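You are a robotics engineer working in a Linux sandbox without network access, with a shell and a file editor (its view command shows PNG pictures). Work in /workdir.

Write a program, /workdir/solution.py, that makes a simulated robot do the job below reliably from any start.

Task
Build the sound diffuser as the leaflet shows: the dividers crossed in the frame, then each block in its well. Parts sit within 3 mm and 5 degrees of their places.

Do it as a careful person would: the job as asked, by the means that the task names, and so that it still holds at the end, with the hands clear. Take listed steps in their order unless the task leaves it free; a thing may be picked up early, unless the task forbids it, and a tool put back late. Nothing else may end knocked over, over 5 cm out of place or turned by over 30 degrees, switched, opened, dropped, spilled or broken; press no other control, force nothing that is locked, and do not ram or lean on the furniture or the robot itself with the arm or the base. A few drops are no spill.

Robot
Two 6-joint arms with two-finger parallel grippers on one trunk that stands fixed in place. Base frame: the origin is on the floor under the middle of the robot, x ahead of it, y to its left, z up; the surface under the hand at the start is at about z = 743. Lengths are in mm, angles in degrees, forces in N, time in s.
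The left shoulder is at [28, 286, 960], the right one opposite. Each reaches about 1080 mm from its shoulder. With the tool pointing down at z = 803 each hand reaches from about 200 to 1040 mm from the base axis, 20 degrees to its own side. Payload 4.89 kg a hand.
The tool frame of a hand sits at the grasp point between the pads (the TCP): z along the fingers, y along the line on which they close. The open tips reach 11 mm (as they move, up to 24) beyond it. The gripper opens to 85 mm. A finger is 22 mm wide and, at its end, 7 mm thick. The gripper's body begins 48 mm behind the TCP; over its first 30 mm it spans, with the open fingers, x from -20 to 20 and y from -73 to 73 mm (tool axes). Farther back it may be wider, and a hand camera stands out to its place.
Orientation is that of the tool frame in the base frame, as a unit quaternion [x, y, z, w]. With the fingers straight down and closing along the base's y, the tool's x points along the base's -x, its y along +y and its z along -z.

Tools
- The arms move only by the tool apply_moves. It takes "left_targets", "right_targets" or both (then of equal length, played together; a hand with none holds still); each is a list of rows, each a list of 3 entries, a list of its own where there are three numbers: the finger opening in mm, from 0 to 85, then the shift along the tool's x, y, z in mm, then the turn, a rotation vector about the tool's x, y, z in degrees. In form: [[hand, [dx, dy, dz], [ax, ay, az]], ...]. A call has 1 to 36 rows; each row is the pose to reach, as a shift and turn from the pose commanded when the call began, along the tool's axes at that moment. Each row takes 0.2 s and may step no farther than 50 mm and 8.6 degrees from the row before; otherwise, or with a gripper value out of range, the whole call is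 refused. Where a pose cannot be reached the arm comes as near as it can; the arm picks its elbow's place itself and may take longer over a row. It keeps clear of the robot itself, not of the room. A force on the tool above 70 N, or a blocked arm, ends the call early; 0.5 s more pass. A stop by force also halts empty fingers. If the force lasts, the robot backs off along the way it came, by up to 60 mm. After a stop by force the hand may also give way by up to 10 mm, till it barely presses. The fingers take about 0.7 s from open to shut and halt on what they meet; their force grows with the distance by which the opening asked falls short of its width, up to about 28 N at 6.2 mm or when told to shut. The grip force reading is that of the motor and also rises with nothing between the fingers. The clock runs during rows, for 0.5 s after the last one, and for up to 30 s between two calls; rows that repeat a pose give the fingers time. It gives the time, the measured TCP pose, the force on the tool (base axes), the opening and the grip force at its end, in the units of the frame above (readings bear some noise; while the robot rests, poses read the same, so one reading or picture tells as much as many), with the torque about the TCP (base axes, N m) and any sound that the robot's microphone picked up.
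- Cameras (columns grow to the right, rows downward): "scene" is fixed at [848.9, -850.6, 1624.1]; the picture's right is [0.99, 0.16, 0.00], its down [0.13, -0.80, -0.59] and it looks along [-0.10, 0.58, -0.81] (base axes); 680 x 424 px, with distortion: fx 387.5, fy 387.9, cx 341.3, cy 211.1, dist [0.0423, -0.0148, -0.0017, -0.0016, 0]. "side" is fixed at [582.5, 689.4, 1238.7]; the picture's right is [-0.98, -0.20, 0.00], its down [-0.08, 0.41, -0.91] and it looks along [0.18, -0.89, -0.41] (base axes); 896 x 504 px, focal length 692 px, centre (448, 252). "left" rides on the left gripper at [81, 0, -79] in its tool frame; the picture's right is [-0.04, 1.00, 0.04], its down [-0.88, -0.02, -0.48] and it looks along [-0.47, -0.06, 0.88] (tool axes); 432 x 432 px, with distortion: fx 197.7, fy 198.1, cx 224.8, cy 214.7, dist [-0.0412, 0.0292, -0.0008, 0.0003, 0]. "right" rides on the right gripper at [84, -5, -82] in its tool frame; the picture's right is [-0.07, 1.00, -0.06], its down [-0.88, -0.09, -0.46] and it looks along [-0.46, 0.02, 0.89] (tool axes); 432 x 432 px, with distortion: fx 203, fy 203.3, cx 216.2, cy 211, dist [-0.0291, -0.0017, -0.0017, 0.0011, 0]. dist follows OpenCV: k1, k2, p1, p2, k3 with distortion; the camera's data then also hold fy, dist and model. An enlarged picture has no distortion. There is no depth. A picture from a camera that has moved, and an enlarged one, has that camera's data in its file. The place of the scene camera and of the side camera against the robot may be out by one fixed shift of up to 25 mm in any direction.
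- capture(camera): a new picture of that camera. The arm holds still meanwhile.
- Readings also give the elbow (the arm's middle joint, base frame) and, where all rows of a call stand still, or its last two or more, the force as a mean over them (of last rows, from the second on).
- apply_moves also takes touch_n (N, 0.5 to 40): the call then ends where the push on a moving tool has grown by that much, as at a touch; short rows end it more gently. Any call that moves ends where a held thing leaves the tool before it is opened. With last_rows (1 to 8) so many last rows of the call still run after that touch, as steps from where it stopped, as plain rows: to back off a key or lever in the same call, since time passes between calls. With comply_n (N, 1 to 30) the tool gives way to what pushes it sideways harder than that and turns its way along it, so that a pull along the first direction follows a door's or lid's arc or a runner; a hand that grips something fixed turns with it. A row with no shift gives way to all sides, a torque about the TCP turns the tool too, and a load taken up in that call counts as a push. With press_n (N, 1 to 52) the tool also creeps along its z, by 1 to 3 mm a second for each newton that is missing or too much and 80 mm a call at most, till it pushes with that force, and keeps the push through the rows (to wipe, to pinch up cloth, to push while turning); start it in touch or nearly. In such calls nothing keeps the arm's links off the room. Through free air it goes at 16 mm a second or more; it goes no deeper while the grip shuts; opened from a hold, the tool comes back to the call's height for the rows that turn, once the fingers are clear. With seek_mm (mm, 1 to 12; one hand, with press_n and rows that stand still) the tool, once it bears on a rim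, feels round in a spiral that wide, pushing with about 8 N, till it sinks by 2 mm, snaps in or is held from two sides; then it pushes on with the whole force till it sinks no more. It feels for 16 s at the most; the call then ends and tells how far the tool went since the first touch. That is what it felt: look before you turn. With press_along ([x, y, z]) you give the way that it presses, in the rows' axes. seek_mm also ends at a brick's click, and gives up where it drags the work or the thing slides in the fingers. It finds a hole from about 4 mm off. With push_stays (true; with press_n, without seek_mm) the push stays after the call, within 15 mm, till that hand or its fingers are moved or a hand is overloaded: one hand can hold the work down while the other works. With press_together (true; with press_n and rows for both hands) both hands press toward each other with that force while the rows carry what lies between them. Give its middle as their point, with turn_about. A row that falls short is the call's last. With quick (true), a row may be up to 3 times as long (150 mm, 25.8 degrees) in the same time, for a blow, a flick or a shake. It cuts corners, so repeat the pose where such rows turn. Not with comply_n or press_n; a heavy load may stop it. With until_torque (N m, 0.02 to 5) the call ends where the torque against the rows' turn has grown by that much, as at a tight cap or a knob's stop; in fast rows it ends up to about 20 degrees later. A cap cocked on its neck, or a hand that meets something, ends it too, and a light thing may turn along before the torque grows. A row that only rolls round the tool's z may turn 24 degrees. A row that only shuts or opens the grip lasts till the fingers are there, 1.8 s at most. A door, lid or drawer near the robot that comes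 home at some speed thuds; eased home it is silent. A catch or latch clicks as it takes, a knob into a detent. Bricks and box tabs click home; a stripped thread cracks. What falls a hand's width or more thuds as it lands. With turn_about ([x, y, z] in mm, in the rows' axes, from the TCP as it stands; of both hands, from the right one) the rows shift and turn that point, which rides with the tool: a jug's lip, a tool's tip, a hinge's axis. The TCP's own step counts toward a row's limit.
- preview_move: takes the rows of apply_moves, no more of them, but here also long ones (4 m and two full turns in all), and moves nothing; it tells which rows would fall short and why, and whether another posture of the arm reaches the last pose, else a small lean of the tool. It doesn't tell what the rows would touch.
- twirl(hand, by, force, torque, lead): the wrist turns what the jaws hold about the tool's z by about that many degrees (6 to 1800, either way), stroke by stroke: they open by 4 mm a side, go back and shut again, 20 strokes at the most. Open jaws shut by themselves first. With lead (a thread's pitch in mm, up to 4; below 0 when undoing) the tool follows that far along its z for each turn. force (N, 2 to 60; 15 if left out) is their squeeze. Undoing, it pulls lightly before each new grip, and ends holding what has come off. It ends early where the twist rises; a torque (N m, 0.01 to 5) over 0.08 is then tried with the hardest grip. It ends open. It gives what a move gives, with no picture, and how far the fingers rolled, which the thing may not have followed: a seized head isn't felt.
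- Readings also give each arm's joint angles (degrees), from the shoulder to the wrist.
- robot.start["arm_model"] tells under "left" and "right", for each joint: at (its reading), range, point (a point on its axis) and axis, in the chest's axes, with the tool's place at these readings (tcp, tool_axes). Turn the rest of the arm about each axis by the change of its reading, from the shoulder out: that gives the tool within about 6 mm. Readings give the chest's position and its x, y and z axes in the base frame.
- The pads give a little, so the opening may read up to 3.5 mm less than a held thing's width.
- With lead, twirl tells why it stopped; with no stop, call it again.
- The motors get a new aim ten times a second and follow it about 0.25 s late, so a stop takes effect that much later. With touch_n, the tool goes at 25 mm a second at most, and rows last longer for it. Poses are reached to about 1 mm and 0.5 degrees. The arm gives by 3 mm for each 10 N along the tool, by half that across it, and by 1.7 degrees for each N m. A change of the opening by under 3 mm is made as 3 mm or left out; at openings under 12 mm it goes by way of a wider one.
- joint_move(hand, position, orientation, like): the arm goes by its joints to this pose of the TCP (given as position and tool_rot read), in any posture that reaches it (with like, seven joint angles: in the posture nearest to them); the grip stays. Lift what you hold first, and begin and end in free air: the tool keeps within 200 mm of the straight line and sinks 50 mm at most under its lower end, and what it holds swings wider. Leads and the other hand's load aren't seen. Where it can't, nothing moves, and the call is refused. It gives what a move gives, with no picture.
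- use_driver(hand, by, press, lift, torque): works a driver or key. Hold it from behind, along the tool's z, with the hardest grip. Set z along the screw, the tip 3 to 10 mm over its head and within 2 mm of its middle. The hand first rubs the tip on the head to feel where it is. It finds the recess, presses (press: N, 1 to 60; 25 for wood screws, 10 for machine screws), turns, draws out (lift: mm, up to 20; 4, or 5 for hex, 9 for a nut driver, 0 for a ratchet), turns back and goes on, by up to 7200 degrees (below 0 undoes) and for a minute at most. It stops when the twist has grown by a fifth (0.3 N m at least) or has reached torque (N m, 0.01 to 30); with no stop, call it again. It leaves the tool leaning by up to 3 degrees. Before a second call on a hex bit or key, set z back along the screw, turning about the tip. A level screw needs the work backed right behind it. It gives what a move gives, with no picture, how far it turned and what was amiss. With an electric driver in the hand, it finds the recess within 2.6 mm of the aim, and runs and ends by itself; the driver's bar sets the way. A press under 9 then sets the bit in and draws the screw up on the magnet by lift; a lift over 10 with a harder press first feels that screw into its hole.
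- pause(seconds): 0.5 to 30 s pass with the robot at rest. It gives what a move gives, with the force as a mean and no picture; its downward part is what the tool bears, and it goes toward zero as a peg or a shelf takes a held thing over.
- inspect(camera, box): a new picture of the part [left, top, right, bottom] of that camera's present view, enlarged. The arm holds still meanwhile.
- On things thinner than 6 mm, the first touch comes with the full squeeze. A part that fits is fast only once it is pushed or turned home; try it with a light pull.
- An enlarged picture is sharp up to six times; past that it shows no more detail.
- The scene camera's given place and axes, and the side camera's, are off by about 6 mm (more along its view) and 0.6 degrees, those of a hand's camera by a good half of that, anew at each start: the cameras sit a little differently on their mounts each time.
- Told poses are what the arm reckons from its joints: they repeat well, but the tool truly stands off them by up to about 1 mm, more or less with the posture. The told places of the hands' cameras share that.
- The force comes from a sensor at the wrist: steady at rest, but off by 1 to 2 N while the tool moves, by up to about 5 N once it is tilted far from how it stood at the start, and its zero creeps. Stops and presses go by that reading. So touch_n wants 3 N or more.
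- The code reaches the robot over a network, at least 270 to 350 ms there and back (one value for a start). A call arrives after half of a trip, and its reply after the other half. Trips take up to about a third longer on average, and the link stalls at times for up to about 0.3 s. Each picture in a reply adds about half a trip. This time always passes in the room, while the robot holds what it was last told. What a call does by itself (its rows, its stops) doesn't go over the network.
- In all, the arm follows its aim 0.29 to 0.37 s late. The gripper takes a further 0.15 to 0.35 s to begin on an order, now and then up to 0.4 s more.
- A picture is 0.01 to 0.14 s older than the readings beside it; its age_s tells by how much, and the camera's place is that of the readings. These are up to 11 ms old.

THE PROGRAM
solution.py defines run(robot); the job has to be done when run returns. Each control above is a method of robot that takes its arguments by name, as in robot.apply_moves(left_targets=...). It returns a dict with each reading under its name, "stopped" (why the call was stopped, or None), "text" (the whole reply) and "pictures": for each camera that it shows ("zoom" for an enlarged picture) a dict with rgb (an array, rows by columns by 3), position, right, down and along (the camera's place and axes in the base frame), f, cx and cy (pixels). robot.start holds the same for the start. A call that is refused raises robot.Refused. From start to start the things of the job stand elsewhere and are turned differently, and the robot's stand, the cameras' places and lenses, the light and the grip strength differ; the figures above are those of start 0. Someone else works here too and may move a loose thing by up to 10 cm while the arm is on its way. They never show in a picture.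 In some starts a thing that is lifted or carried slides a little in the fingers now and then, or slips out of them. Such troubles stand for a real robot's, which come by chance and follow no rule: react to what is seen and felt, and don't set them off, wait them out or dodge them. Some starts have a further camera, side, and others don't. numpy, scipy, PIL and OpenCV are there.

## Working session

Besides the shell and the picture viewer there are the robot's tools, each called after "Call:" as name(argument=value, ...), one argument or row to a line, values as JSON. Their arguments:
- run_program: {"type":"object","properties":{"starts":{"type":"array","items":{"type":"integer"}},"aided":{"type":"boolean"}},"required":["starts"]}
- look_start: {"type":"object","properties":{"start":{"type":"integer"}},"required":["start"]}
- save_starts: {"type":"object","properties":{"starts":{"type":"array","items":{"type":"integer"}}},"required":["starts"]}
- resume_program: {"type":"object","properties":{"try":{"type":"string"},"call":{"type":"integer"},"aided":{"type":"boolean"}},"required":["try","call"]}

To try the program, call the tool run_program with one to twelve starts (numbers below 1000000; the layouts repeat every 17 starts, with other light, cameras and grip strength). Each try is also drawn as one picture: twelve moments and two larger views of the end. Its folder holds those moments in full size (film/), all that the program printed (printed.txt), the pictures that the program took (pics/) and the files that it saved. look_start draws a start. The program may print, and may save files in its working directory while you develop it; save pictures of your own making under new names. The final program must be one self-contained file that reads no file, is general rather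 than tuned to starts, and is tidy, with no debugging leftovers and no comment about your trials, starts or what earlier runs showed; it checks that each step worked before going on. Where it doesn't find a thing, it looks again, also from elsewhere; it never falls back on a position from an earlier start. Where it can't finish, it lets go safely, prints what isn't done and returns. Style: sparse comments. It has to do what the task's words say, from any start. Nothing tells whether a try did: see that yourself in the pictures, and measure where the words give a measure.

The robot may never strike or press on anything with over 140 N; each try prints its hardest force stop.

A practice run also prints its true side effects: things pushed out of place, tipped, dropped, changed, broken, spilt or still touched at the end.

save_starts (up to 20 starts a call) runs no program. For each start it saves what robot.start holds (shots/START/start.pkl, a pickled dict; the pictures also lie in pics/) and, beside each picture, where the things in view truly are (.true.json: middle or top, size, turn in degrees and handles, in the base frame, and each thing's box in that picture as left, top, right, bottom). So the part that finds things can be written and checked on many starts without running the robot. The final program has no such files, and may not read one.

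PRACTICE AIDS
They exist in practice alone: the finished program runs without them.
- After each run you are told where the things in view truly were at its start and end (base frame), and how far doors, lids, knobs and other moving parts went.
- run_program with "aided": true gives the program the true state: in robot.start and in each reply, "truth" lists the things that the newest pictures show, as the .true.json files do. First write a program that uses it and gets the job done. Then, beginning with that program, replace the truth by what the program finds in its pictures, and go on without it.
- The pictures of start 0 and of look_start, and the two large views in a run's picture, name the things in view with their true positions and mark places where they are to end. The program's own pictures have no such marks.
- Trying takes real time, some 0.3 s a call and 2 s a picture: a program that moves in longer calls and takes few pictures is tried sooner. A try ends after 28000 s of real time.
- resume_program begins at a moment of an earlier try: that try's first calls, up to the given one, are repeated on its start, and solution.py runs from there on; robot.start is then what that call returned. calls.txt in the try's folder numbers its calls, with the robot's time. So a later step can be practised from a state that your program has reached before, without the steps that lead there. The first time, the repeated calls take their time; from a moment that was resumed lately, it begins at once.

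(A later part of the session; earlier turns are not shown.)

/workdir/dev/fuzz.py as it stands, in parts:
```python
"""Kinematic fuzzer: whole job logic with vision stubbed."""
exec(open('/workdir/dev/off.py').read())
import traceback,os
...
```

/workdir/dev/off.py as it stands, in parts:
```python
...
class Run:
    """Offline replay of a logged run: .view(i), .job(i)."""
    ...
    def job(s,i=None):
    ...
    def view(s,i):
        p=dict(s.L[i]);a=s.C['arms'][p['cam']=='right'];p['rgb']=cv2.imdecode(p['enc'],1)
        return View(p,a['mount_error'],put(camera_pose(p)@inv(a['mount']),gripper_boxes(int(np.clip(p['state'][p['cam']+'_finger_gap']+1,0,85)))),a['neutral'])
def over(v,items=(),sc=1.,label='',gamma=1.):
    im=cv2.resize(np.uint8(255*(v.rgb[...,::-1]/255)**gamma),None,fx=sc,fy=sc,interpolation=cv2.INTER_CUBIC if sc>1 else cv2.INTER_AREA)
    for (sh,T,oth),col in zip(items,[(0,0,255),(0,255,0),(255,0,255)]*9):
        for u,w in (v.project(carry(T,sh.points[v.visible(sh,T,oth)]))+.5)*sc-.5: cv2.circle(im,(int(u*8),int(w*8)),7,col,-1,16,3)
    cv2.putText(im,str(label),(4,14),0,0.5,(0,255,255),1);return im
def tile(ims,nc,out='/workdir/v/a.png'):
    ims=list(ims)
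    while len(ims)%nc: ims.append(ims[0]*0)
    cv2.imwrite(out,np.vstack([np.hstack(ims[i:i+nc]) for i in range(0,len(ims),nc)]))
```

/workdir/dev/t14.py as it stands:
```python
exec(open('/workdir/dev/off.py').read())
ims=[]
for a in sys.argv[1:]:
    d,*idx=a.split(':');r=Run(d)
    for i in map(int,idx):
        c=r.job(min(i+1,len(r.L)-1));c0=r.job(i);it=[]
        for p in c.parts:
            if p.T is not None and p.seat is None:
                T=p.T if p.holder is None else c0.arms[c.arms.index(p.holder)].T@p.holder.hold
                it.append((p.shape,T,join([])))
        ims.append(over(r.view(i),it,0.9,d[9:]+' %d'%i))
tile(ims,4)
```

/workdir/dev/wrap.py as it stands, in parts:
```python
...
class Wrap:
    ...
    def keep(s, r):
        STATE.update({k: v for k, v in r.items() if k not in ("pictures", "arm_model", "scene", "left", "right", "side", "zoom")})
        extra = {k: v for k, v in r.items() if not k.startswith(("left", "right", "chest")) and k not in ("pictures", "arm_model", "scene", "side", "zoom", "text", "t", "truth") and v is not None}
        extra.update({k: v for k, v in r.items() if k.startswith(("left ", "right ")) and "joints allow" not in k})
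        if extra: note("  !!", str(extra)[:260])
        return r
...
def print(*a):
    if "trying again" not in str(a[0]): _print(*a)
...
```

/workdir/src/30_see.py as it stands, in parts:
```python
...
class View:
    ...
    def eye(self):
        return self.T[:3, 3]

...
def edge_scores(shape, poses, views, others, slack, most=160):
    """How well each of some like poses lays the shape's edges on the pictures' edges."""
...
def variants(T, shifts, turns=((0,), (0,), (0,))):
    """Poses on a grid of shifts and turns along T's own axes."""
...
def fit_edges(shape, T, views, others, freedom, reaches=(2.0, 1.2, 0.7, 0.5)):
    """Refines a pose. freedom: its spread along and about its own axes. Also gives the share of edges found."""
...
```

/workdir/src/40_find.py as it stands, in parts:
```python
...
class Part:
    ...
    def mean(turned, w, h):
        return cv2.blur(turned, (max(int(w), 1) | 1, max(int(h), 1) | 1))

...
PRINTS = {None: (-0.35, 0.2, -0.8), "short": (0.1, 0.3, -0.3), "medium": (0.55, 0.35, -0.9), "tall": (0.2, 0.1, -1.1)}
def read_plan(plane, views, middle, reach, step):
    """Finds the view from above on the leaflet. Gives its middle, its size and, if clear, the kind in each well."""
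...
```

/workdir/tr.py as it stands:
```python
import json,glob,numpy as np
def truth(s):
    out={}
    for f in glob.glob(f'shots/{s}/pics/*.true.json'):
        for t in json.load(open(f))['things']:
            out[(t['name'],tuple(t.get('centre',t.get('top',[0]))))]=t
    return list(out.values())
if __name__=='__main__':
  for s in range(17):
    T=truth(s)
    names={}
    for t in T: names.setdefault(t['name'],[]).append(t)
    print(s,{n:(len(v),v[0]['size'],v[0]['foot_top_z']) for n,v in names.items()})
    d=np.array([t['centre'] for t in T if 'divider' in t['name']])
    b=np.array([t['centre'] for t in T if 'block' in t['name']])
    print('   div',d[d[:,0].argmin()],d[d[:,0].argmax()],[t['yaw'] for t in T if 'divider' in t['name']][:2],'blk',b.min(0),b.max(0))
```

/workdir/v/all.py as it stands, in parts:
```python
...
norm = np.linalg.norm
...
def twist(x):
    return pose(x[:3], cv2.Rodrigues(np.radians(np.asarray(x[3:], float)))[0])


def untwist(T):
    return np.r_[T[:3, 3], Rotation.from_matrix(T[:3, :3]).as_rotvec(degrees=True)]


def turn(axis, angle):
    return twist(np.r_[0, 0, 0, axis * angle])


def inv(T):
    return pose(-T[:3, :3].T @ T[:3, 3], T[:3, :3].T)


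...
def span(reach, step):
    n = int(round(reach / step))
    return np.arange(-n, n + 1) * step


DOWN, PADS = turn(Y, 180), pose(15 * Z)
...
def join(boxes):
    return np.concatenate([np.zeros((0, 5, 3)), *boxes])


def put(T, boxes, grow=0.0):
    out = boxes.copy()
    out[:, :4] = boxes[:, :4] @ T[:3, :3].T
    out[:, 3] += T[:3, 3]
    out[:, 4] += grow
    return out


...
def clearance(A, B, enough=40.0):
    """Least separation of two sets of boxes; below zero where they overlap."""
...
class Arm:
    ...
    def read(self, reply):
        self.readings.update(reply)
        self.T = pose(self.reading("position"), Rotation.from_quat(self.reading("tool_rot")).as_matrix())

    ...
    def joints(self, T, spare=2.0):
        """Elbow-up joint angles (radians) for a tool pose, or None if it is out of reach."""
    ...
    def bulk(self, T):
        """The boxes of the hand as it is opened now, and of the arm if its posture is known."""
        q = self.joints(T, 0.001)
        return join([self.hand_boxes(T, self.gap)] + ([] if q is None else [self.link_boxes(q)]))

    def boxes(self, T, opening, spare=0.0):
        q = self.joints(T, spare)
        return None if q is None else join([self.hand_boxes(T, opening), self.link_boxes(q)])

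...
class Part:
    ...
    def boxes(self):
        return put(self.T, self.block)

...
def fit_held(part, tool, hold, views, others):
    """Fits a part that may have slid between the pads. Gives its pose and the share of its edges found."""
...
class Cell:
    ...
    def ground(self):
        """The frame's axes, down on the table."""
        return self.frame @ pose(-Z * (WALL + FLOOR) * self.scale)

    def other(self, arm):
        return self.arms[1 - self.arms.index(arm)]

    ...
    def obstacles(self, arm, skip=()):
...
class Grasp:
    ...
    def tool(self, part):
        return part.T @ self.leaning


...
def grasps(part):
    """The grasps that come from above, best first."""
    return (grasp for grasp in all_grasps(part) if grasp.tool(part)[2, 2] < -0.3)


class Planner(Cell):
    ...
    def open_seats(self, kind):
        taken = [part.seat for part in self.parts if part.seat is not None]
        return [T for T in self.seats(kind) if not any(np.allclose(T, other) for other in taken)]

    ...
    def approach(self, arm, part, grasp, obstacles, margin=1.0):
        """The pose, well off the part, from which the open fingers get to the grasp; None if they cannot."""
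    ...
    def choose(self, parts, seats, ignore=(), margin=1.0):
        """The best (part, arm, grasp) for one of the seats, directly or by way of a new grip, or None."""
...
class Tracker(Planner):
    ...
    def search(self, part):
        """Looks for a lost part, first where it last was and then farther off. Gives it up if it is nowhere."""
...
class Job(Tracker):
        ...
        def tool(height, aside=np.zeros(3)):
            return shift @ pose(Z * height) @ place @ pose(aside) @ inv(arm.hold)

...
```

```bash
cd /workdir && sed -i 's/"text", "t", "truth") and v/"text", "t", "truth", "every row is in reach") and v/' dev/wrap.py && sed -i '/every row is in reach/d' runs/017*/notes.txt; grep -A24 "pick" runs/017_start121/notes.txt | awk '$1>200 && $1<340' | cut -c1-170 | head -40; grep -E "plan|leaflet" runs/017_start129/notes.txt; grep -n "def read_plan" -A62 src/40_find.py; python3 dev/t14.py 017_start121:76:77:79:80 017_start129:23:24:26:30
```

```text
 203.7 c125 p42  down [ 0.38  0.1   0.12  0.12 -0.06 -0.02] [0.4 0.1 0.6] [  5.3  78.    0.   16.6  98.8  79.1 -99.4]
 207.3 c127 p42  shut 5.1 20.7 [-1.8  0.7  0.9] [0.03 0.15 0.02] [ 0.47 -0.45  0.25  0.28 -0.08 -0.04]
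 210.3 c128 p42  lifted 5.1 [ 0.6 -0.1 -0.1] [0.02 0.1  0.01]
 210.3 c129 p43  hold1 0.92 [-0.2   0.35 -0.45  0.05  0.95  0.03] gap 5.1
 214.7 c132 p44  frame left 0.96 [ 0.22 -0.85  0.76  0.03 -0.    0.  ]
 214.7 c133 p45  frame right 0.98 [ 0.39  0.98 -0.5  -0.03  0.01  0.01]
 214.7 c134 p46  hold2 0.83 [-0.37  0.02 -0.3   0.01 -1.04 -0.11] gap 5.1
 214.7 c134 p46   off [ 0.59  0.02 45.12  0.17  1.03  0.16] [-0.1  0.2  0.4]
 218.2 c136 p47  frame left 0.98 [ 0.15 -0.99  0.82  0.03  0.    0.  ]
 218.2 c137 p48  frame right 0.98 [ 0.4   0.96 -0.43 -0.02  0.01  0.01]
 218.2 c138 p49  hold2 0.79 [-0.18  0.   -0.7   0.02  0.53 -0.01] gap 5.1
 218.2 c138 p49   off [ 0.3   0.45 38.6   0.18 -0.64  0.18] [0.3 0.1 0.6]
 226.0 c141 p50  frame right 0.91 [ 0.28  0.93 -0.4  -0.02  0.01  0.  ]
 226.0 c142 p51  hold2 0.85 [ 0.3   0.05  0.66 -0.02 -0.02  0.04] gap 5.1
 226.0 c142 p51   off [ 0.48 -0.63  0.12 -0.14 -0.2   0.06] [-0.2 -0.4  4.1]
 230.9 c145 p52  frame right 0.91 [ 0.33  0.95 -0.41 -0.02  0.01  0.  ]
 230.9 c146 p53  hold2 0.81 [-0.06 -0.03  0.09 -0.02 -0.02 -0.01] gap 5.1
 230.9 c146 p53   off [ 0.47 -0.45  0.09 -0.12 -0.11  0.1 ] [ 0.7 -0.1  2.8]
 235.9 c149 p54  frame right 0.91 [ 0.33  0.95 -0.38 -0.02  0.01  0.  ]
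 235.9 c150 p55  hold2 0.84 [ 0.01 -0.02 -0.05 -0.05  0.06  0.  ] gap 5.1
 235.9 c150 p55   off [ 0.51 -0.38  0.09 -0.17 -0.14  0.12] [ 0.7 -0.5  2.9]
 240.8 c153 p56  frame right 0.91 [ 0.34  0.95 -0.37 -0.02  0.01 -0.  ]
 240.8 c154 p57  hold2 0.86 [ 0.07  0.03 -0.06 -0.02  0.25  0.04] gap 5.1
 240.8 c154 p57   off [-0.12 -0.72  0.18 -0.21 -0.32  0.05] [ 0.5 -0.6  3. ]
 255.7 c165 p62 pick lower left [996.8  116.92 760.89] share 0.87 moved [-0.86  0.   -0.07 -0.   -0.    0.02] lean -15 cost 118.0
 261.5 c167 p62  down [-0.26  0.   -0.41 -0.02 -0.04 -0.02] [0.6 0.1 0.3] [   2.2   80.     0.    15.4  108.    77.  -102.3]
 265.0 c169 p62  shut 6.1 21.3 [-2.1  0.3  0.4] [0.12 0.39 0.08] [-0.4  -1.07 -0.68  0.39  0.02 -0.23]
 268.1 c170 p62  lifted 5.1 [ 0.5 -0.2 -0.1] [0.03 0.07 0.02]
 268.1 c171 p63  hold1 0.90 [ 1.37  0.35 -4.8   0.11  0.23  0.05] gap 5.1
 272.7 c174 p64  hold1 0.93 [ 0.17 -0.03  0.19  0.05 -0.12 -0.04] gap 5.1
 277.0 c177 p65  taker sees 0.73 [-0.39  0.27  0.09  0.19  0.24  0.19]
 284.0 c180 p65  taken None 0.0 [ 0.  -0.1  0.2] [-0.03  0.09 -0.63 -0.04  0.2   0.19]
 288.4 c182 p65 TROUBLE the other hand did not get hold of the divider
 291.0 c185 p66  hold1 0.90 [-0.01  0.    0.22  0.04 -0.16 -0.02] gap 5.1
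 297.9 c190 p67  hold1 0.90 [-0.03  0.    0.1   0.01 -0.07 -0.01] gap 5.1
 302.2 c193 p68  taker sees 0.75 [ 0.17  0.21  0.01  0.17 -0.02  0.12]
 309.3 c196 p68  taken None 0.0 [ 0.4 -0.3  0.2] [ 0.36  0.06  0.5  -0.13 -0.36 -0.27]
 313.3 c198 p68 TROUBLE the other hand did not get hold of the divider
 315.9 c201 p69  hold1 0.90 [-0.03 -0.    0.08 -0.01 -0.05  0.  ] gap 5.1
 323.2 c206 p70  hold1 0.90 [-0.03 -0.01  0.08 -0.01 -0.06  0.  ] gap 5.1
 105.9 c69 p18 leaflet [155.     0.     0.    -0.01  -0.25  -6.  ]
 110.0 c73 p20 plan [ 74.5 -80.    0. ] 88.0 None
 113.5 c77 p22 plan [ 75.5 -80.5   0. ] 88.0 None
 123.9 c83 p24 plan [ 75.  -78.5   0. ] 88.0 None
 128.5 c87 p26 plan [ 75.  -81.5   0. ] 89.5 None
 139.1 c93 p28 plan [ 75.5 -80.5   0. ] 88.0 None
 143.3 c97 p30 plan [ 75. -80.   0.] 88.0 None
 143.3 c97 p30 TROUBLE the leaflet's plan could not be read
311:def read_plan(plane, views, middle, reach, step):
312-    """Finds the view from above on the leaflet. Gives its middle, its size and, if clear, the kind in each well."""
313-    xs, ys = middle[0] + span(reach[0], step), middle[1] + span(reach[1], step)
314-    masks = [view.blind for view in views]
315-    image, count = mosaic(views, [np.dstack(view.tints) for view in views], masks, plane_grid(plane, xs, ys))
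316-    pale = (count > 0) & (abs(image[..., :2]).sum(2) < 0.2)
317-    if pale.sum() < 100:
318-        return None, None, None
319-    image -= np.median(image[pale & (image[..., 2] >= np.percentile(image[pale][:, 2], 70))], 0)
320-    ink = np.clip((abs(image[..., :2]).sum(2) - 0.12) / 0.1, 0, 1)
321-    ink = cv2.morphologyEx(ink, cv2.MORPH_CLOSE, np.ones((int(5 / step) | 1,) * 2))
322-    ink = np.float32(np.where(count > 0, ink, 0.5))
323-    found = sorted(((*hit, size) for size in np.arange(64, 94, 1.5)
324-                    for hit in rectangles(ink, size / step, size / step, (0,), 4 / step, 3)), reverse=True)
325-    kinds = [kind for kind in PRINTS for _ in range(4)]
326-    for _, u, v, _, size in found[:30]:
327-        pitch = size / step * PITCH / (2 * OUTER)
328-        middles = (u, v) + pitch * (np.array(list(product(range(4), repeat=2))) - 1.5)
329-        uv = middles[:, None] + pitch * np.array(list(product(span(0.2, 0.1), repeat=2)))
330-        patches = sample(image, uv)
331-        colours = np.median(patches, 1)
332-        cost = norm((colours[:, None] - [PRINTS[kind] for kind in kinds]) * (1, 0.6, 0.5), axis=2) ** 2
333-        chosen = linear_sum_assignment(cost)[1] // 4
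334-        means = np.array([colours[chosen == k].mean(0) for k in range(4)])
335-        nearest = norm((patches[:, :, None] - means) * (1, 0.6, 0.5), axis=3).argmin(2)
336-        typical = norm((means - list(PRINTS.values())) * (1, 0.6, 0.5), axis=1).max() < 0.33
337-        all_seen = sample(np.float32(count), uv).mean(1).min() > 0.9
338-        if typical and all_seen and (nearest == chosen[:, None]).mean(1).min() > 0.85:
339-            plan = {well: list(PRINTS)[k] for well, k in zip(product(range(4), repeat=2), chosen)}
340-            return np.array([xs[u], ys[v], 0]), size, plan
341-    return np.array([xs[found[0][1]], ys[found[0][2]], 0]), found[0][4], None
342-
343-
```

View /workdir/v/a.png

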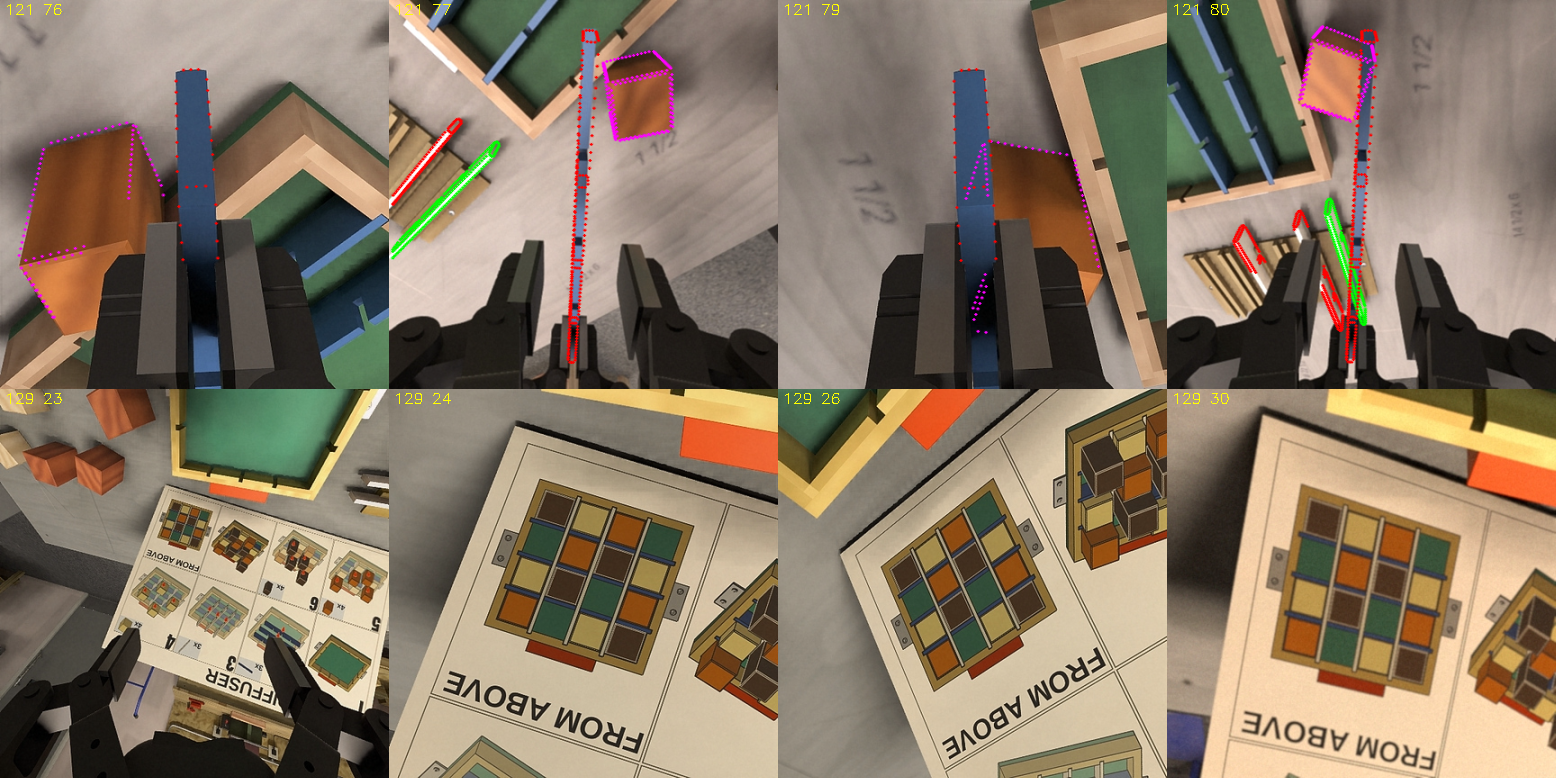

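```bash
cd /workdir && grep -n "^def \|^class \|^[A-Z_, ]* = " src/30_see.py src/40_find.py | cut -c1-170; sed -n '/^def fit_held/,/^def [a-z]/p' src/*.py | head -60; sed -n '/^def fit_edges/,/^def [a-z]/p' src/30_see.py; grep -n -A3 "^PRINTS" src/*.py
```

```text
src/30_see.py:3:def camera_pose(picture):
src/30_see.py:8:def sample(image, uv, mode=cv2.INTER_LINEAR):
src/30_see.py:15:def grain(rgb):
src/30_see.py:23:class View:
src/30_see.py:92:def edge_scores(shape, poses, views, others, slack, most=160):
src/30_see.py:113:def variants(T, shifts, turns=((0,), (0,), (0,))):
src/30_see.py:122:def find_edges(view, points, tangents, reach):
src/30_see.py:142:def fit_edges(shape, T, views, others, freedom, reaches=(2.0, 1.2, 0.7, 0.5)):
src/30_see.py:159:                J = np.c_[pull, np.radians(np.cross(shape.points[k], pull))]
src/30_see.py:163:            T = T @ twist(-np.linalg.solve(H, g))
src/30_see.py:168:def match_edges(shape, T, views, others, *settings):
src/30_see.py:174:def plane_grid(T, xs, ys):
src/30_see.py:179:def spot_frame(view):
src/30_see.py:196:def fit_frame(view, T, scale, reach):
src/30_see.py:209:def adjust(sightings, arms):
src/40_find.py:3:class Part:
src/40_find.py:40:def mosaic(views, images, masks, points):
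src/40_find.py:51:def rectangles(image, length, width, angles, rim, most):
src/40_find.py:61:        M = cv2.getRotationMatrix2D((columns / 2, rows / 2), angle, 1)
src/40_find.py:80:TINTS = {"lower": ((-0.8, -0.03), (-0.9, -0.06), (-2.5, 0.8)), "upper": ((-0.1, 0.16), (-0.1, 0.18), (-0.8, 2)),
src/40_find.py:85:def coloured(kind, tints):
src/40_find.py:90:def has_colour(part, T, views, others):
src/40_find.py:102:def settle(part, T, views, others, reach=6.0):
src/40_find.py:120:def fit_held(part, tool, hold, views, others):
src/40_find.py:145:def fit_seated(part, place, views, others):
src/40_find.py:154:def seek(part, ground, rest, views, others, area, most):
src/40_find.py:197:def unexplained(view, kind, things, others, leaflet):
src/40_find.py:208:def space_lines(views, masks, floor, longest, known):
src/40_find.py:240:def seek_tumbled(part, lines, known, most):
src/40_find.py:266:def fit_tumbled(part, T, views, others):
src/40_find.py:278:SC, COLS, TRIMS = [], [], []  #dbg
src/40_find.py:279:def find_leaflet(ground, views):
src/40_find.py:308:PRINTS = {None: (-0.35, 0.2, -0.8), "short": (0.1, 0.3, -0.3), "medium": (0.55, 0.35, -0.9), "tall": (0.2, 0.1, -1.1)}
src/40_find.py:311:def read_plan(plane, views, middle, reach, step):
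def fit_held(part, tool, hold, views, others):
    """Fits a part that may have slid between the pads. Gives its pose and the share of its edges found."""
    held = abs(hold[1, :3]) > 0.6
    freedom = np.r_[np.where(held, 0.3, 0.3 if len(views) == 1 else 3), np.where(held, 3, 0.15)]

    def fit(T):
        return fit_edges(part.shape, T, views, others, freedom, (1.5, 0.8, 0.5, 0.3))

    tips = carry(tool, np.array(list(product((-10, 0, 10), (0,), tip_reach(part.width(hold)) - np.array([2, 15])))))
    first, share = fit(tool @ hold)
    best = first
    stages = ((1.5, span(4.5, 1.5), 1.5, 0.9 if len(views) == 1 else 1), (9, span(12, 1.5), 15, 0.75),
              (9, np.arange(9, 33, 1.5), 6, 0.65), (4.5, span(6, 1.5), 45, 0.55))
    for x, zs, pitch, enough in stages:
        if share < enough:
            pads = tool @ PADS
            poses = variants(pads, (span(x, 1.5), (0,), zs), ((0,), span(pitch, 1.5), (0,))) @ inv(pads) @ first
            ranked = poses[np.argsort(-edge_scores(part.shape, poses, views, others, 0.5))]
            for rough in islice((T for T in ranked if inside(tips, put(T, part.block), 0).any()), 4):
                T, more = fit(rough)
                if more > share + 0.02:
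                    best, share = T, more
    return best, share


def fit_seated(part, place, views, others):
def fit_edges(shape, T, views, others, freedom, reaches=(2.0, 1.2, 0.7, 0.5)):
    """Refines a pose. freedom: its spread along and about its own axes. Also gives the share of edges found."""
    start, stiffness = T, 1 / np.square(np.array(freedom, float))
    seen = [(view, view.visible(shape, T, others)) for view in views]
    seen = [(view, k) for view, k in seen if len(k) >= 6]
    if not seen:
        return T, 0.0
    for reach in reaches:
        found = [find_edges(v, carry(T, shape.points[k]), shape.tangents[k] @ T[:3, :3].T, reach) for v, k in seen]
        for _ in range(4):
            H, g, hits = np.diag(stiffness), stiffness * untwist(inv(start) @ T), []
            for (view, k), (uv, normal, ok) in zip(seen, found):
                points = carry(T, shape.points[k])
                now, density = view.project(points), view.density(points)
                miss = ((now - uv) * normal).sum(1)
                pull = np.c_[normal, -(normal * (now - view.centre)).sum(1) / view.f] * density[:, None]
                pull = pull @ view.T[:3, :3].T @ T[:3, :3]
                J = np.c_[pull, np.radians(np.cross(shape.points[k], pull))]
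                weight = ok / (1 + (miss / np.maximum(0.4, reach * density / 3.5)) ** 2) ** 2
                H, g = H + J.T @ (J * weight[:, None]), g + J.T @ (weight * miss)
                hits.append(ok & (abs(miss) < np.maximum(0.8, 0.3 * density)))
            T = T @ twist(-np.linalg.solve(H, g))
    hits = np.concatenate(hits)
    return T, hits.sum() / max(len(hits), 25)


def match_edges(shape, T, views, others, *settings):
src/40_find.py:308:PRINTS = {None: (-0.35, 0.2, -0.8), "short": (0.1, 0.3, -0.3), "medium": (0.55, 0.35, -0.9), "tall": (0.2, 0.1, -1.1)}
src/40_find.py-309-
src/40_find.py-310-
src/40_find.py-311-def read_plan(plane, views, middle, reach, step):
```

```bash
cd /workdir && sed -n 92,141p src/30_see.py; cat > dev/t21.py <<'E'
exec(open('dev/off.py').read())
r=Run('017_start121')
for i in (64,76,79):
    c=r.job(i+1);L,R=c.arms;p=L.part;vs=[r.view(i),r.view(i+1)];vs[1].fingers=join([vs[1].fingers,put(np.eye(4),L.bulk(L.T),2.5)])
    print('hold',untwist(inv(L.hold)))
    pads=L.T@PADS;first=L.T@L.hold
    poses=variants(pads,(span(9,1.5),(0,),span(12,1.5)),((0,),span(30,1.5),(0,)))@inv(pads)@first
    sc=edge_scores(p.shape,poses,vs,join([]),0.8);res=[]
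    for k in np.argsort(-sc)[:6]:
        T,s=fit_edges(p.shape,poses[k],vs,join([]),(3,.5,3,.2,3,.3),(1.5,.8,.5,.3));print(round(sc[k],2),round(s,2),untwist(inv(pads)@T@inv(first)@pads));res.append((s,T))
    T=max(res,key=lambda x:x[0])[1]
    print(fit_held(p,L.T,L.hold,vs,join([]))[1])
tile([over(v,[(p.shape,U,join([]))],1.) for v in vs for U in (first,T)],4)
E
python3 dev/t21.py; ls runs/017_start121/film
```

```text
def edge_scores(shape, poses, views, others, slack, most=160):
    """How well each of some like poses lays the shape's edges on the pictures' edges."""
    total, count = np.zeros(len(poses)), 0
    middle = poses[len(poses) // 2]
    axes = poses[:, :3, :3].transpose(0, 2, 1)
    for view in views:
        k = view.visible(shape, middle, others)
        if len(k) < 8:
            continue
        weight, k = len(k), k[::len(k) // most + 1]
        points = shape.points[k] @ axes + poses[:, None, :3, 3]
        uv = view.project(points)
        t = unit(view.project(points + 0.1 * shape.tangents[k] @ axes) - uv + 1e-9)
        blur = min(slack * view.density(middle[:3, 3]), 12)
        field = sample(cv2.GaussianBlur(view.grain, (0, 0), blur) if blur > 0.7 else view.grain, uv)
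        score = field[..., 0] * (t[..., 1] ** 2 - t[..., 0] ** 2) - 2 * field[..., 1] * t[..., 0] * t[..., 1]
        total += weight * (score * view.within(uv)).mean(1)
        count += weight
    return total / max(count, 1)


def variants(T, shifts, turns=((0,), (0,), (0,))):
    """Poses on a grid of shifts and turns along T's own axes."""
    spins = np.array([twist(np.r_[0, 0, 0, w]) for w in product(*turns)])
    moves = np.array(list(product(*shifts)), float)
    grid = np.repeat(spins, len(moves), 0)
    grid[:, :3, 3] = np.tile(moves, (len(spins), 1))
    return T @ grid


def find_edges(view, points, tangents, reach):
    """For each edge point the nearby edge of the picture: its place, its normal, and if there is one."""
    uv = view.project(points)
    t = unit(view.project(points + 0.1 * tangents) - uv + 1e-9)
    normal = t[:, ::-1] * (-1, 1)
    reach = np.clip(reach * view.density(points), 1.8, 30)[:, None]
    steps = span(reach.max() + 3, 0.5)
    line = uv[:, None] + steps[:, None] * normal[:, None]
    strip = np.mean([sample(view.rgb, line + k * t[:, None], cv2.INTER_CUBIC) for k in (-1.5, -0.5, 0.5, 1.5)], 0)
    slope = 2 * norm(gaussian_filter1d(strip, 1.4, axis=1, order=1), axis=2)
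    strength = (slope / (1.0 + 0.012 * strip.mean(2)))[:, 1:-1]
    peak = (slope[:, 1:-1] > slope[:, :-2]) & (slope[:, 1:-1] >= slope[:, 2:]) & (strength > 1)
    peak &= slope[:, 1:-1] > 0.3 * maximum_filter1d(slope, 13, axis=1)[:, 1:-1]
    merit = peak * (abs(steps[1:-1]) < reach) * np.minimum(strength, 6) * np.exp(-1.4 * (steps[1:-1] / reach) ** 2)
    best, each = merit.argmax(1) + 1, np.arange(len(uv))
    a, b, c = slope[each, best - 1], slope[each, best], slope[each, best + 1]
    offset = steps[best] + 0.25 * np.clip((a - c) / np.minimum(a - 2 * b + c, -1e-6), -1, 1)
    return uv + offset[:, None] * normal, normal, merit.max(1) > 0


hold [ 77.75   0.35  23.22 179.14   0.04 -15.84]
0.57 0.72 [ 0.03 -0.06 -0.05  0.22  0.15  0.07]
0.57 0.82 [-2.67 -0.06 -2.79  0.19  7.85  0.17]
0.57 0.68 [ 0.09 -0.03  0.24  0.25 -1.46  0.05]
0.57 0.71 [ 0.48 -0.1  -1.84  0.14  3.45  0.08]
0.57 0.7 [ 0.3  -0.06 -0.67  0.19 -0.09  0.05]
0.57 0.74 [-0.1  -0.08 -0.1   0.19  1.99  0.09]
0.8423423423423423
hold [ 77.91   0.34  24.05 179.22   0.01 -14.88]
0.61 0.9 [-0.25 -0.13  4.85  0.04  9.81  0.08]
0.6 0.91 [ 0.14 -0.11  6.41  0.07  8.8   0.07]
0.6 0.89 [-2.19 -0.11  2.95  0.04 10.03  0.07]
0.6 0.83 [ 0.07 -0.1   7.56  0.08  6.72  0.04]
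0.6 0.88 [-1.68 -0.14  1.66  0.   11.98  0.12]
0.59 0.87 [-2.57 -0.12  4.06  0.06 10.82  0.08]
0.8189655172413793
hold [ 77.89   0.35  23.89 179.2    0.   -15.14]
0.55 0.62 [-0.07 -0.04 -1.78  0.12  1.53  0.06]
0.55 0.67 [-0.38 -0.05 -0.83  0.14  4.62  0.08]
0.55 0.64 [-0.54 -0.06  0.38  0.09  1.18  0.05]
0.55 0.58 [ 5.12 -0.15  1.16  0.11 -0.12 -0.04]
0.55 0.57 [ 4.5  -0.13  1.07  0.12  0.15 -0.04]
0.55 0.6 [-0.1  -0.05 -0.37  0.1  -2.63 -0.  ]
0.8093023255813954
00_0s.png
01_23s.png
02_43s.png
03_71s.png
04_92s.png
05_135s.png
06_162s.png
07_206s.png
08_244s.png
09_306s.png
10_361s.png
11_445s.png
```

View /workdir/v/a.png

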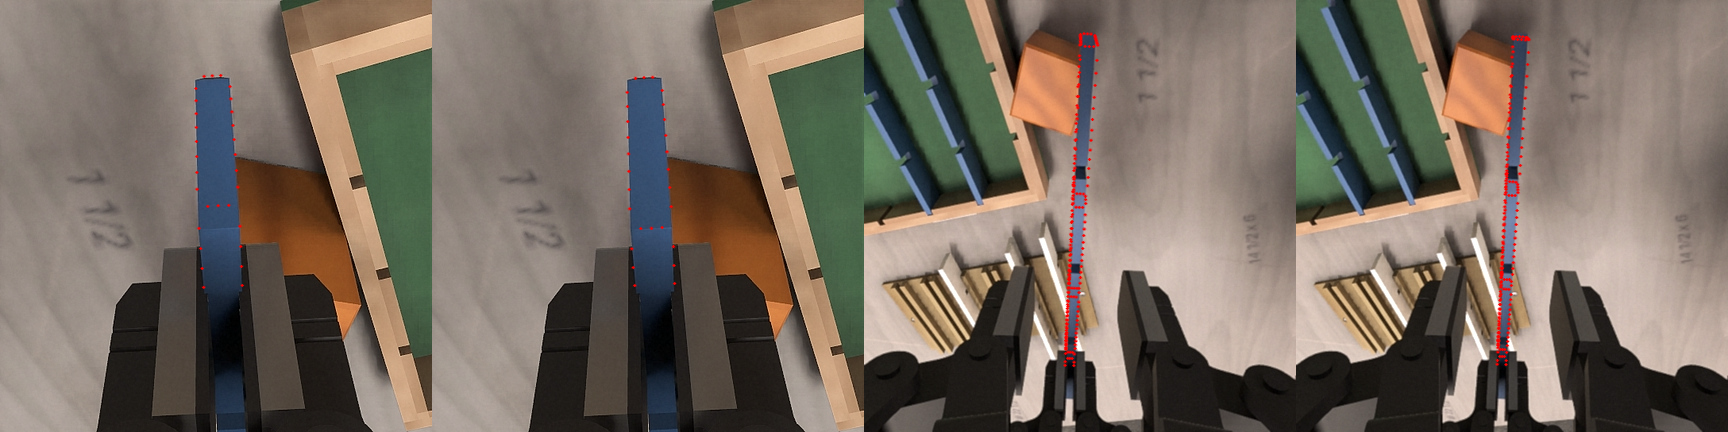

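```bash
cd /workdir && cat > dev/t24.py <<'E'
import re
exec(open('dev/off.py').read())
src=open('src/40_find.py').read();f=src[src.index('def read_plan'):]
f=f.replace("        if typical and","        DBG.append((means,(nearest == chosen[:, None]).mean(1).min(),all_seen,size))\n        if typical and")
exec(f)
for d in sorted(glob.glob('runs/01[3-7]_start*')):
    try: N=open(d+'/notes.txt').read()
    except: continue
    r=Run(d[5:]);m=re.search(r'leaflet \[(.*)\]',N);x=np.array(m[1].split(),float)
    for m in list(re.finditer(r' p(\d+) plan \[(.*)\] (\S+) (\S+)',N))[:6]:
        i=int(m[1]);c=r.job(i);plane=c.ground@twist(x)@turn(Y,-60);DBG=[]
        o=read_plan(plane,[r.view(i)],np.array(m[2].split(),float),(65,65),.5)
        b=max(DBG,key=lambda e:e[1]);print(d[5:],o[2] is not None,len(DBG),b[0].round(2).tolist(),round(b[1],2),round(norm((b[0]-list(PRINTS.values()))*(1,.6,.5),axis=1).max(),2))
E
python3 dev/t24.py | sed 's/, / /g; s/\] \[/|/g; s/\[\[//; s/\]\]//; s/0\././g; s/_start/_/'
```

```text
013_102 True 2 -.36000001430511475 .1599999964237213 -.9300000071525574|.10999999940395355 .3100000023841858 -.36000001430511475|.5 .6000000238418579 -.9200000166893005|.2199999988079071 .12999999523162842 -1.3300000429153442 1.0 .16
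013_103 True 3 -.44999998807907104 .14000000059604645 -.8999999761581421|.05999999865889549 .3199999928474426 -.3400000035762787|.49000000953674316 .6899999976158142 -.9200000166893005|.20000000298023224 .10999999940395355 -1.3200000524520874 1.0 .21
013_105 True 3 -.41999998688697815 .23999999463558197 -.8899999856948853|.10000000149011612 .27000001072883606 -.3499999940395355|.5299999713897705 .4300000071525574 -.9399999976158142|.2199999988079071 .07999999821186066 -1.340000033378601 1.0 .12
013_107 True 3 -.3799999952316284 .20000000298023224 -.9100000262260437|.09000000357627869 .25 -.3700000047683716|.5 .3799999952316284 -.9399999976158142|.1899999976158142 .07999999821186066 -1.3200000524520874 1.0 .11
013_108 True 4 -.38999998569488525 .18000000715255737 -1.0|.09000000357627869 .25999999046325684 -.41999998688697815|.49000000953674316 .38999998569488525 -1.0099999904632568|.20000000298023224 .07999999821186066 -1.399999976158142 .96 .15
013_109 True 3 -.4699999988079071 .2199999988079071 -.8799999952316284|.10000000149011612 .3199999928474426 -.33000001311302185|.5799999833106995 .5299999713897705 -.949999988079071|.2199999988079071 .10000000149011612 -1.309999942779541 1.0 .13
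013_111 True 3 -.36000001430511475 .25 -.8799999952316284|.11999999731779099 .25 -.3400000035762787|.5299999713897705 .3100000023841858 -.9200000166893005|.2199999988079071 .05999999865889549 -1.2999999523162842 1.0 .11
013_114 True 3 -.4399999976158142 .23000000417232513 -.8700000047683716|.09000000357627869 .27000001072883606 -.3400000035762787|.550000011920929 .3799999952316284 -.9399999976158142|.20999999344348907 .05999999865889549 -1.3300000429153442 1.0 .12
013_115 True 3 -.4099999964237213 .20999999344348907 -.9200000166893005|.09000000357627869 .25 -.36000001430511475|.5199999809265137 .3100000023841858 -.9599999785423279|.20000000298023224 .05000000074505806 -1.350000023841858 1.0 .13
013_116 True 3 -.44999998807907104 .17000000178813934 -.8700000047683716|.07999999821186066 .3100000023841858 -.3199999928474426|.5099999904632568 .6299999952316284 -.8999999761581421|.1899999976158142 .12999999523162842 -1.2899999618530273 1.0 .17
013_117 True 3 -.4300000071525574 .2199999988079071 -.8799999952316284|.07999999821186066 .30000001192092896 -.33000001311302185|.5400000214576721 .46000000834465027 -.9300000071525574|.20000000298023224 .09000000357627869 -1.3200000524520874 1.0 .11
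013_118 True 3 -.3799999952316284 .1899999976158142 -.9300000071525574|.07999999821186066 .25 -.3799999952316284|.49000000953674316 .3700000047683716 -.949999988079071|.1899999976158142 .05999999865889549 -1.3300000429153442 1.0 .12
014_0 True 3 -.3400000035762787 .1599999964237213 -.9399999976158142|.07000000029802322 .20999999344348907 -.3700000047683716|.41999998688697815 .30000001192092896 -.9200000166893005|.15000000596046448 .07000000029802322 -1.3200000524520874 1.0 .13
014_1 True 4 -.41999998688697815 .17000000178813934 -.8399999737739563|.09000000357627869 .3400000035762787 -.30000001192092896|.47999998927116394 .7900000214576721 -.8500000238418579|.20999999344348907 .17000000178813934 -1.2599999904632568 1.0 .28
014_10 True 3 -.3700000047683716 .3199999928474426 -.8500000238418579|.20000000298023224 .25 -.3400000035762787|.699999988079071 .2199999988079071 -.9800000190734863|.3199999928474426 .029999999329447746 -1.3200000524520874 1.0 .18
014_11 True 3 -.5099999904632568 .2199999988079071 -.8700000047683716|.10000000149011612 .33000001311302185 -.3499999940395355|.5899999737739563 .5799999833106995 -.9599999785423279|.2199999988079071 .07000000029802322 -1.340000033378601 1.0 .17
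014_12 True 2 -.41999998688697815 .2199999988079071 -.8799999952316284|.10000000149011612 .27000001072883606 -.3499999940395355|.5400000214576721 .38999998569488525 -.9399999976158142|.20000000298023224 .09000000357627869 -1.2999999523162842 1.0 .1
014_14 True 2 -.4300000071525574 .20999999344348907 -.8899999856948853|.10000000149011612 .3100000023841858 -.3499999940395355|.5600000023841858 .5 -.949999988079071|.23000000417232513 .07000000029802322 -1.3300000429153442 1.0 .12
014_2 True 3 -.3799999952316284 .27000001072883606 -.8799999952316284|.10999999940395355 .2199999988079071 -.3499999940395355|.5400000214576721 .23999999463558197 -.9300000071525574|.20999999344348907 .05999999865889549 -1.2999999523162842 1.0 .11
014_4 True 2 -.38999998569488525 .18000000715255737 -.9100000262260437|.09000000357627869 .27000001072883606 -.3499999940395355|.49000000953674316 .46000000834465027 -.9200000166893005|.1899999976158142 .09000000357627869 -1.309999942779541 1.0 .11
014_6 True 4 -.3799999952316284 .23000000417232513 -.9700000286102295|.10000000149011612 .23000000417232513 -.4000000059604645|.5199999809265137 .28999999165534973 -1.0|.20999999344348907 .05000000074505806 -1.3700000047683716 1.0 .14
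014_8 True 3 -.3700000047683716 .15000000596046448 -.8899999856948853|.07000000029802322 .27000001072883606 -.33000001311302185|.4399999976158142 .5400000214576721 -.8700000047683716|.1599999964237213 .12999999523162842 -1.2899999618530273 1.0 .16
015_0 True 3 -.3400000035762787 .1599999964237213 -.9399999976158142|.07000000029802322 .20999999344348907 -.3700000047683716|.41999998688697815 .30000001192092896 -.9200000166893005|.15000000596046448 .07000000029802322 -1.3200000524520874 1.0 .13
015_13 True 2 -.4399999976158142 .27000001072883606 -.8899999856948853|.10999999940395355 .27000001072883606 -.36000001430511475|.5799999833106995 .3400000035762787 -.9700000286102295|.2199999988079071 .05999999865889549 -1.350000023841858 .96 .13
015_15 True 2 -.3199999928474426 .1599999964237213 -.8799999952316284|.07000000029802322 .20999999344348907 -.3199999928474426|.4099999964237213 .33000001311302185 -.8600000143051147|.18000000715255737 .05999999865889549 -1.2699999809265137 .92 .14
015_16 True 3 -.41999998688697815 .23000000417232513 -.9300000071525574|.09000000357627869 .25999999046325684 -.3799999952316284|.5199999809265137 .36000001430511475 -.9700000286102295|.20000000298023224 .05000000074505806 -1.3700000047683716 1.0 .14
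015_2 True 3 -.3799999952316284 .27000001072883606 -.8799999952316284|.11999999731779099 .2199999988079071 -.3499999940395355|.5299999713897705 .23999999463558197 -.9300000071525574|.20999999344348907 .05000000074505806 -1.2999999523162842 1.0 .1
015_3 True 3 -.4399999976158142 .2199999988079071 -.8700000047683716|.10000000149011612 .27000001072883606 -.3400000035762787|.5600000023841858 .3700000047683716 -.9399999976158142|.20999999344348907 .05999999865889549 -1.2999999523162842 1.0 .1
015_7 True 3 -.4300000071525574 .23000000417232513 -.8999999761581421|.10999999940395355 .27000001072883606 -.3499999940395355|.550000011920929 .38999998569488525 -.9599999785423279|.20000000298023224 .09000000357627869 -1.3200000524520874 1.0 .11
015_9 True 3 -.4399999976158142 .23999999463558197 -.8999999761581421|.09000000357627869 .25999999046325684 -.3499999940395355|.550000011920929 .33000001311302185 -.9599999785423279|.20999999344348907 .05000000074505806 -1.340000033378601 1.0 .12
017_119 True 4 -.4099999964237213 .28999999165534973 -.9200000166893005|.11999999731779099 .20000000298023224 -.38999998569488525|.5799999833106995 .10999999940395355 -1.0099999904632568|.2199999988079071 -.009999999776482582 -1.3700000047683716 1.0 .16
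017_120 True 2 -.3400000035762787 .17000000178813934 -.8899999856948853|.12999999523162842 .2800000011920929 -.33000001311302185|.5199999809265137 .5400000214576721 -.8899999856948853|.23999999463558197 .10999999940395355 -1.2899999618530273 1.0 .12
017_121 True 3 -.38999998569488525 .23000000417232513 -.9399999976158142|.09000000357627869 .2199999988079071 -.3799999952316284|.5 .23999999463558197 -.9700000286102295|.1899999976158142 .009999999776482582 -1.3600000143051147 1.0 .14
017_122 True 3 -.4000000059604645 .20999999344348907 -.8999999761581421|.10000000149011612 .25999999046325684 -.3400000035762787|.5299999713897705 .4000000059604645 -.9300000071525574|.20999999344348907 .05000000074505806 -1.3300000429153442 1.0 .12
017_123 True 3 -.4399999976158142 .1599999964237213 -.8999999761581421|.07000000029802322 .3100000023841858 -.3400000035762787|.49000000953674316 .550000011920929 -.9200000166893005|.18000000715255737 .10999999940395355 -1.3200000524520874 1.0 .13
017_124 True 2 -.4399999976158142 .25999999046325684 -.8899999856948853|.10999999940395355 .2800000011920929 -.3700000047683716|.5799999833106995 .3700000047683716 -.9800000190734863|.2199999988079071 .07000000029802322 -1.3200000524520874 1.0 .11
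017_125 True 5 -.41999998688697815 .20999999344348907 -.9900000095367432|.10000000149011612 .25 -.41999998688697815|.5400000214576721 .3400000035762787 -1.0299999713897705|.20000000298023224 .05000000074505806 -1.399999976158142 .92 .15
017_126 True 3 -.4399999976158142 .2199999988079071 -.8500000238418579|.10999999940395355 .3199999928474426 -.3100000023841858|.5699999928474426 .5799999833106995 -.8899999856948853|.23999999463558197 .11999999731779099 -1.2699999809265137 1.0 .14
017_127 True 3 -.4099999964237213 .17000000178813934 -.8600000143051147|.07999999821186066 .3100000023841858 -.3100000023841858|.47999998927116394 .5899999737739563 -.8700000047683716|.20000000298023224 .11999999731779099 -1.2799999713897705 1.0 .16
017_128 True 3 -.36000001430511475 .20999999344348907 -.8500000238418579|.11999999731779099 .25999999046325684 -.3100000023841858|.5299999713897705 .4000000059604645 -.8799999952316284|.23000000417232513 .07999999821186066 -1.2799999713897705 1.0 .1
017_129 False 30 -.4399999976158142 .12999999523162842 -.8999999761581421|.07999999821186066 .4099999964237213 -.3400000035762787|.5299999713897705 1.0800000429153442 -.9200000166893005|.23000000417232513 .1899999976158142 -1.3300000429153442 1.0 .44
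017_129 False 30 -.44999998807907104 .12999999523162842 -.9100000262260437|.07000000029802322 .41999998688697815 -.3400000035762787|.5199999809265137 1.100000023841858 -.9200000166893005|.2199999988079071 .1899999976158142 -1.340000033378601 1.0 .45
017_129 False 30 -.4699999988079071 .12999999523162842 -.8999999761581421|.07000000029802322 .4099999964237213 -.33000001311302185|.5199999809265137 1.0800000429153442 -.9100000262260437|.2199999988079071 .20000000298023224 -1.340000033378601 1.0 .44
017_129 False 30 -.4699999988079071 .11999999731779099 -.8999999761581421|.07000000029802322 .4099999964237213 -.33000001311302185|.5099999904632568 1.0800000429153442 -.8999999761581421|.20999999344348907 .1899999976158142 -1.3300000429153442 1.0 .44
017_129 False 30 -.46000000834465027 .12999999523162842 -.8999999761581421|.07000000029802322 .41999998688697815 -.33000001311302185|.5199999809265137 1.0800000429153442 -.9100000262260437|.2199999988079071 .1899999976158142 -1.3300000429153442 1.0 .44
017_129 False 30 -.46000000834465027 .12999999523162842 -.8999999761581421|.07000000029802322 .4099999964237213 -.3400000035762787|.5199999809265137 1.0499999523162842 -.9200000166893005|.2199999988079071 .1899999976158142 -1.3300000429153442 1.0 .42
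017_130 True 3 -.4300000071525574 .2800000011920929 -.8899999856948853|.10999999940395355 .23000000417232513 -.36000001430511475|.5899999737739563 .23000000417232513 -.9800000190734863|.2199999988079071 .019999999552965164 -1.350000023841858 1.0 .13
```

```bash
cd /workdir && cat > dev/t21.py <<'E'
exec(open('dev/off.py').read())
r=Run('017_start124');c=r.job(len(r.L)-1)
p=[p for p in c.parts if p.seat is None][0];print(untwist(p.T),[norm((p.T[:3,3]-a.base)[:2]) for a in c.arms],c.table, clearance(p.boxes,c.leaflet,200))
seats=c.open_seats('tall')
for a in c.arms:
    O=c.obstacles(a,[c.other(a),p]);res=[]
    for g in grasps(p):
        T=g.tool(p)
        if a.joints(T,.4) is not None:
            B=a.boxes(T,g.opening,.1);M=np.array([[clearance(B[i:i+1],O[j:j+1]) for j in range(len(O))] for i in range(len(B))])
            res.append((round(M.min(),1),[int(x) for x in np.unravel_index(M.argmin(),M.shape)],round(g.cost),c.approach(a,p,g,O,.25) is not None))
    print(a.name,len(res),sorted(res,reverse=True)[:8])
print(c.choose([p],seats,margin=.25))
E
python3 dev/t21.py
```

```text
[1053.87   39.65  795.26   -0.     -0.     58.99] [np.float64(1064.2227978350334), np.float64(1095.1515008431381)] 747.066680889621 64.19335463396695
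left 180 [(np.float64(2.1), [10, 3], 89, False), (np.float64(2.1), [6, 3], 92, False), (np.float64(0.5), [10, 3], 44, False), (np.float64(0.5), [6, 3], 47, False), (np.float64(-2.1), [10, 3], 107, False), (np.float64(-3.8), [10, 3], 62, False), (np.float64(-4.3), [10, 3], 95, False), (np.float64(-4.3), [6, 3], 98, False)]
right 0 []
None
```

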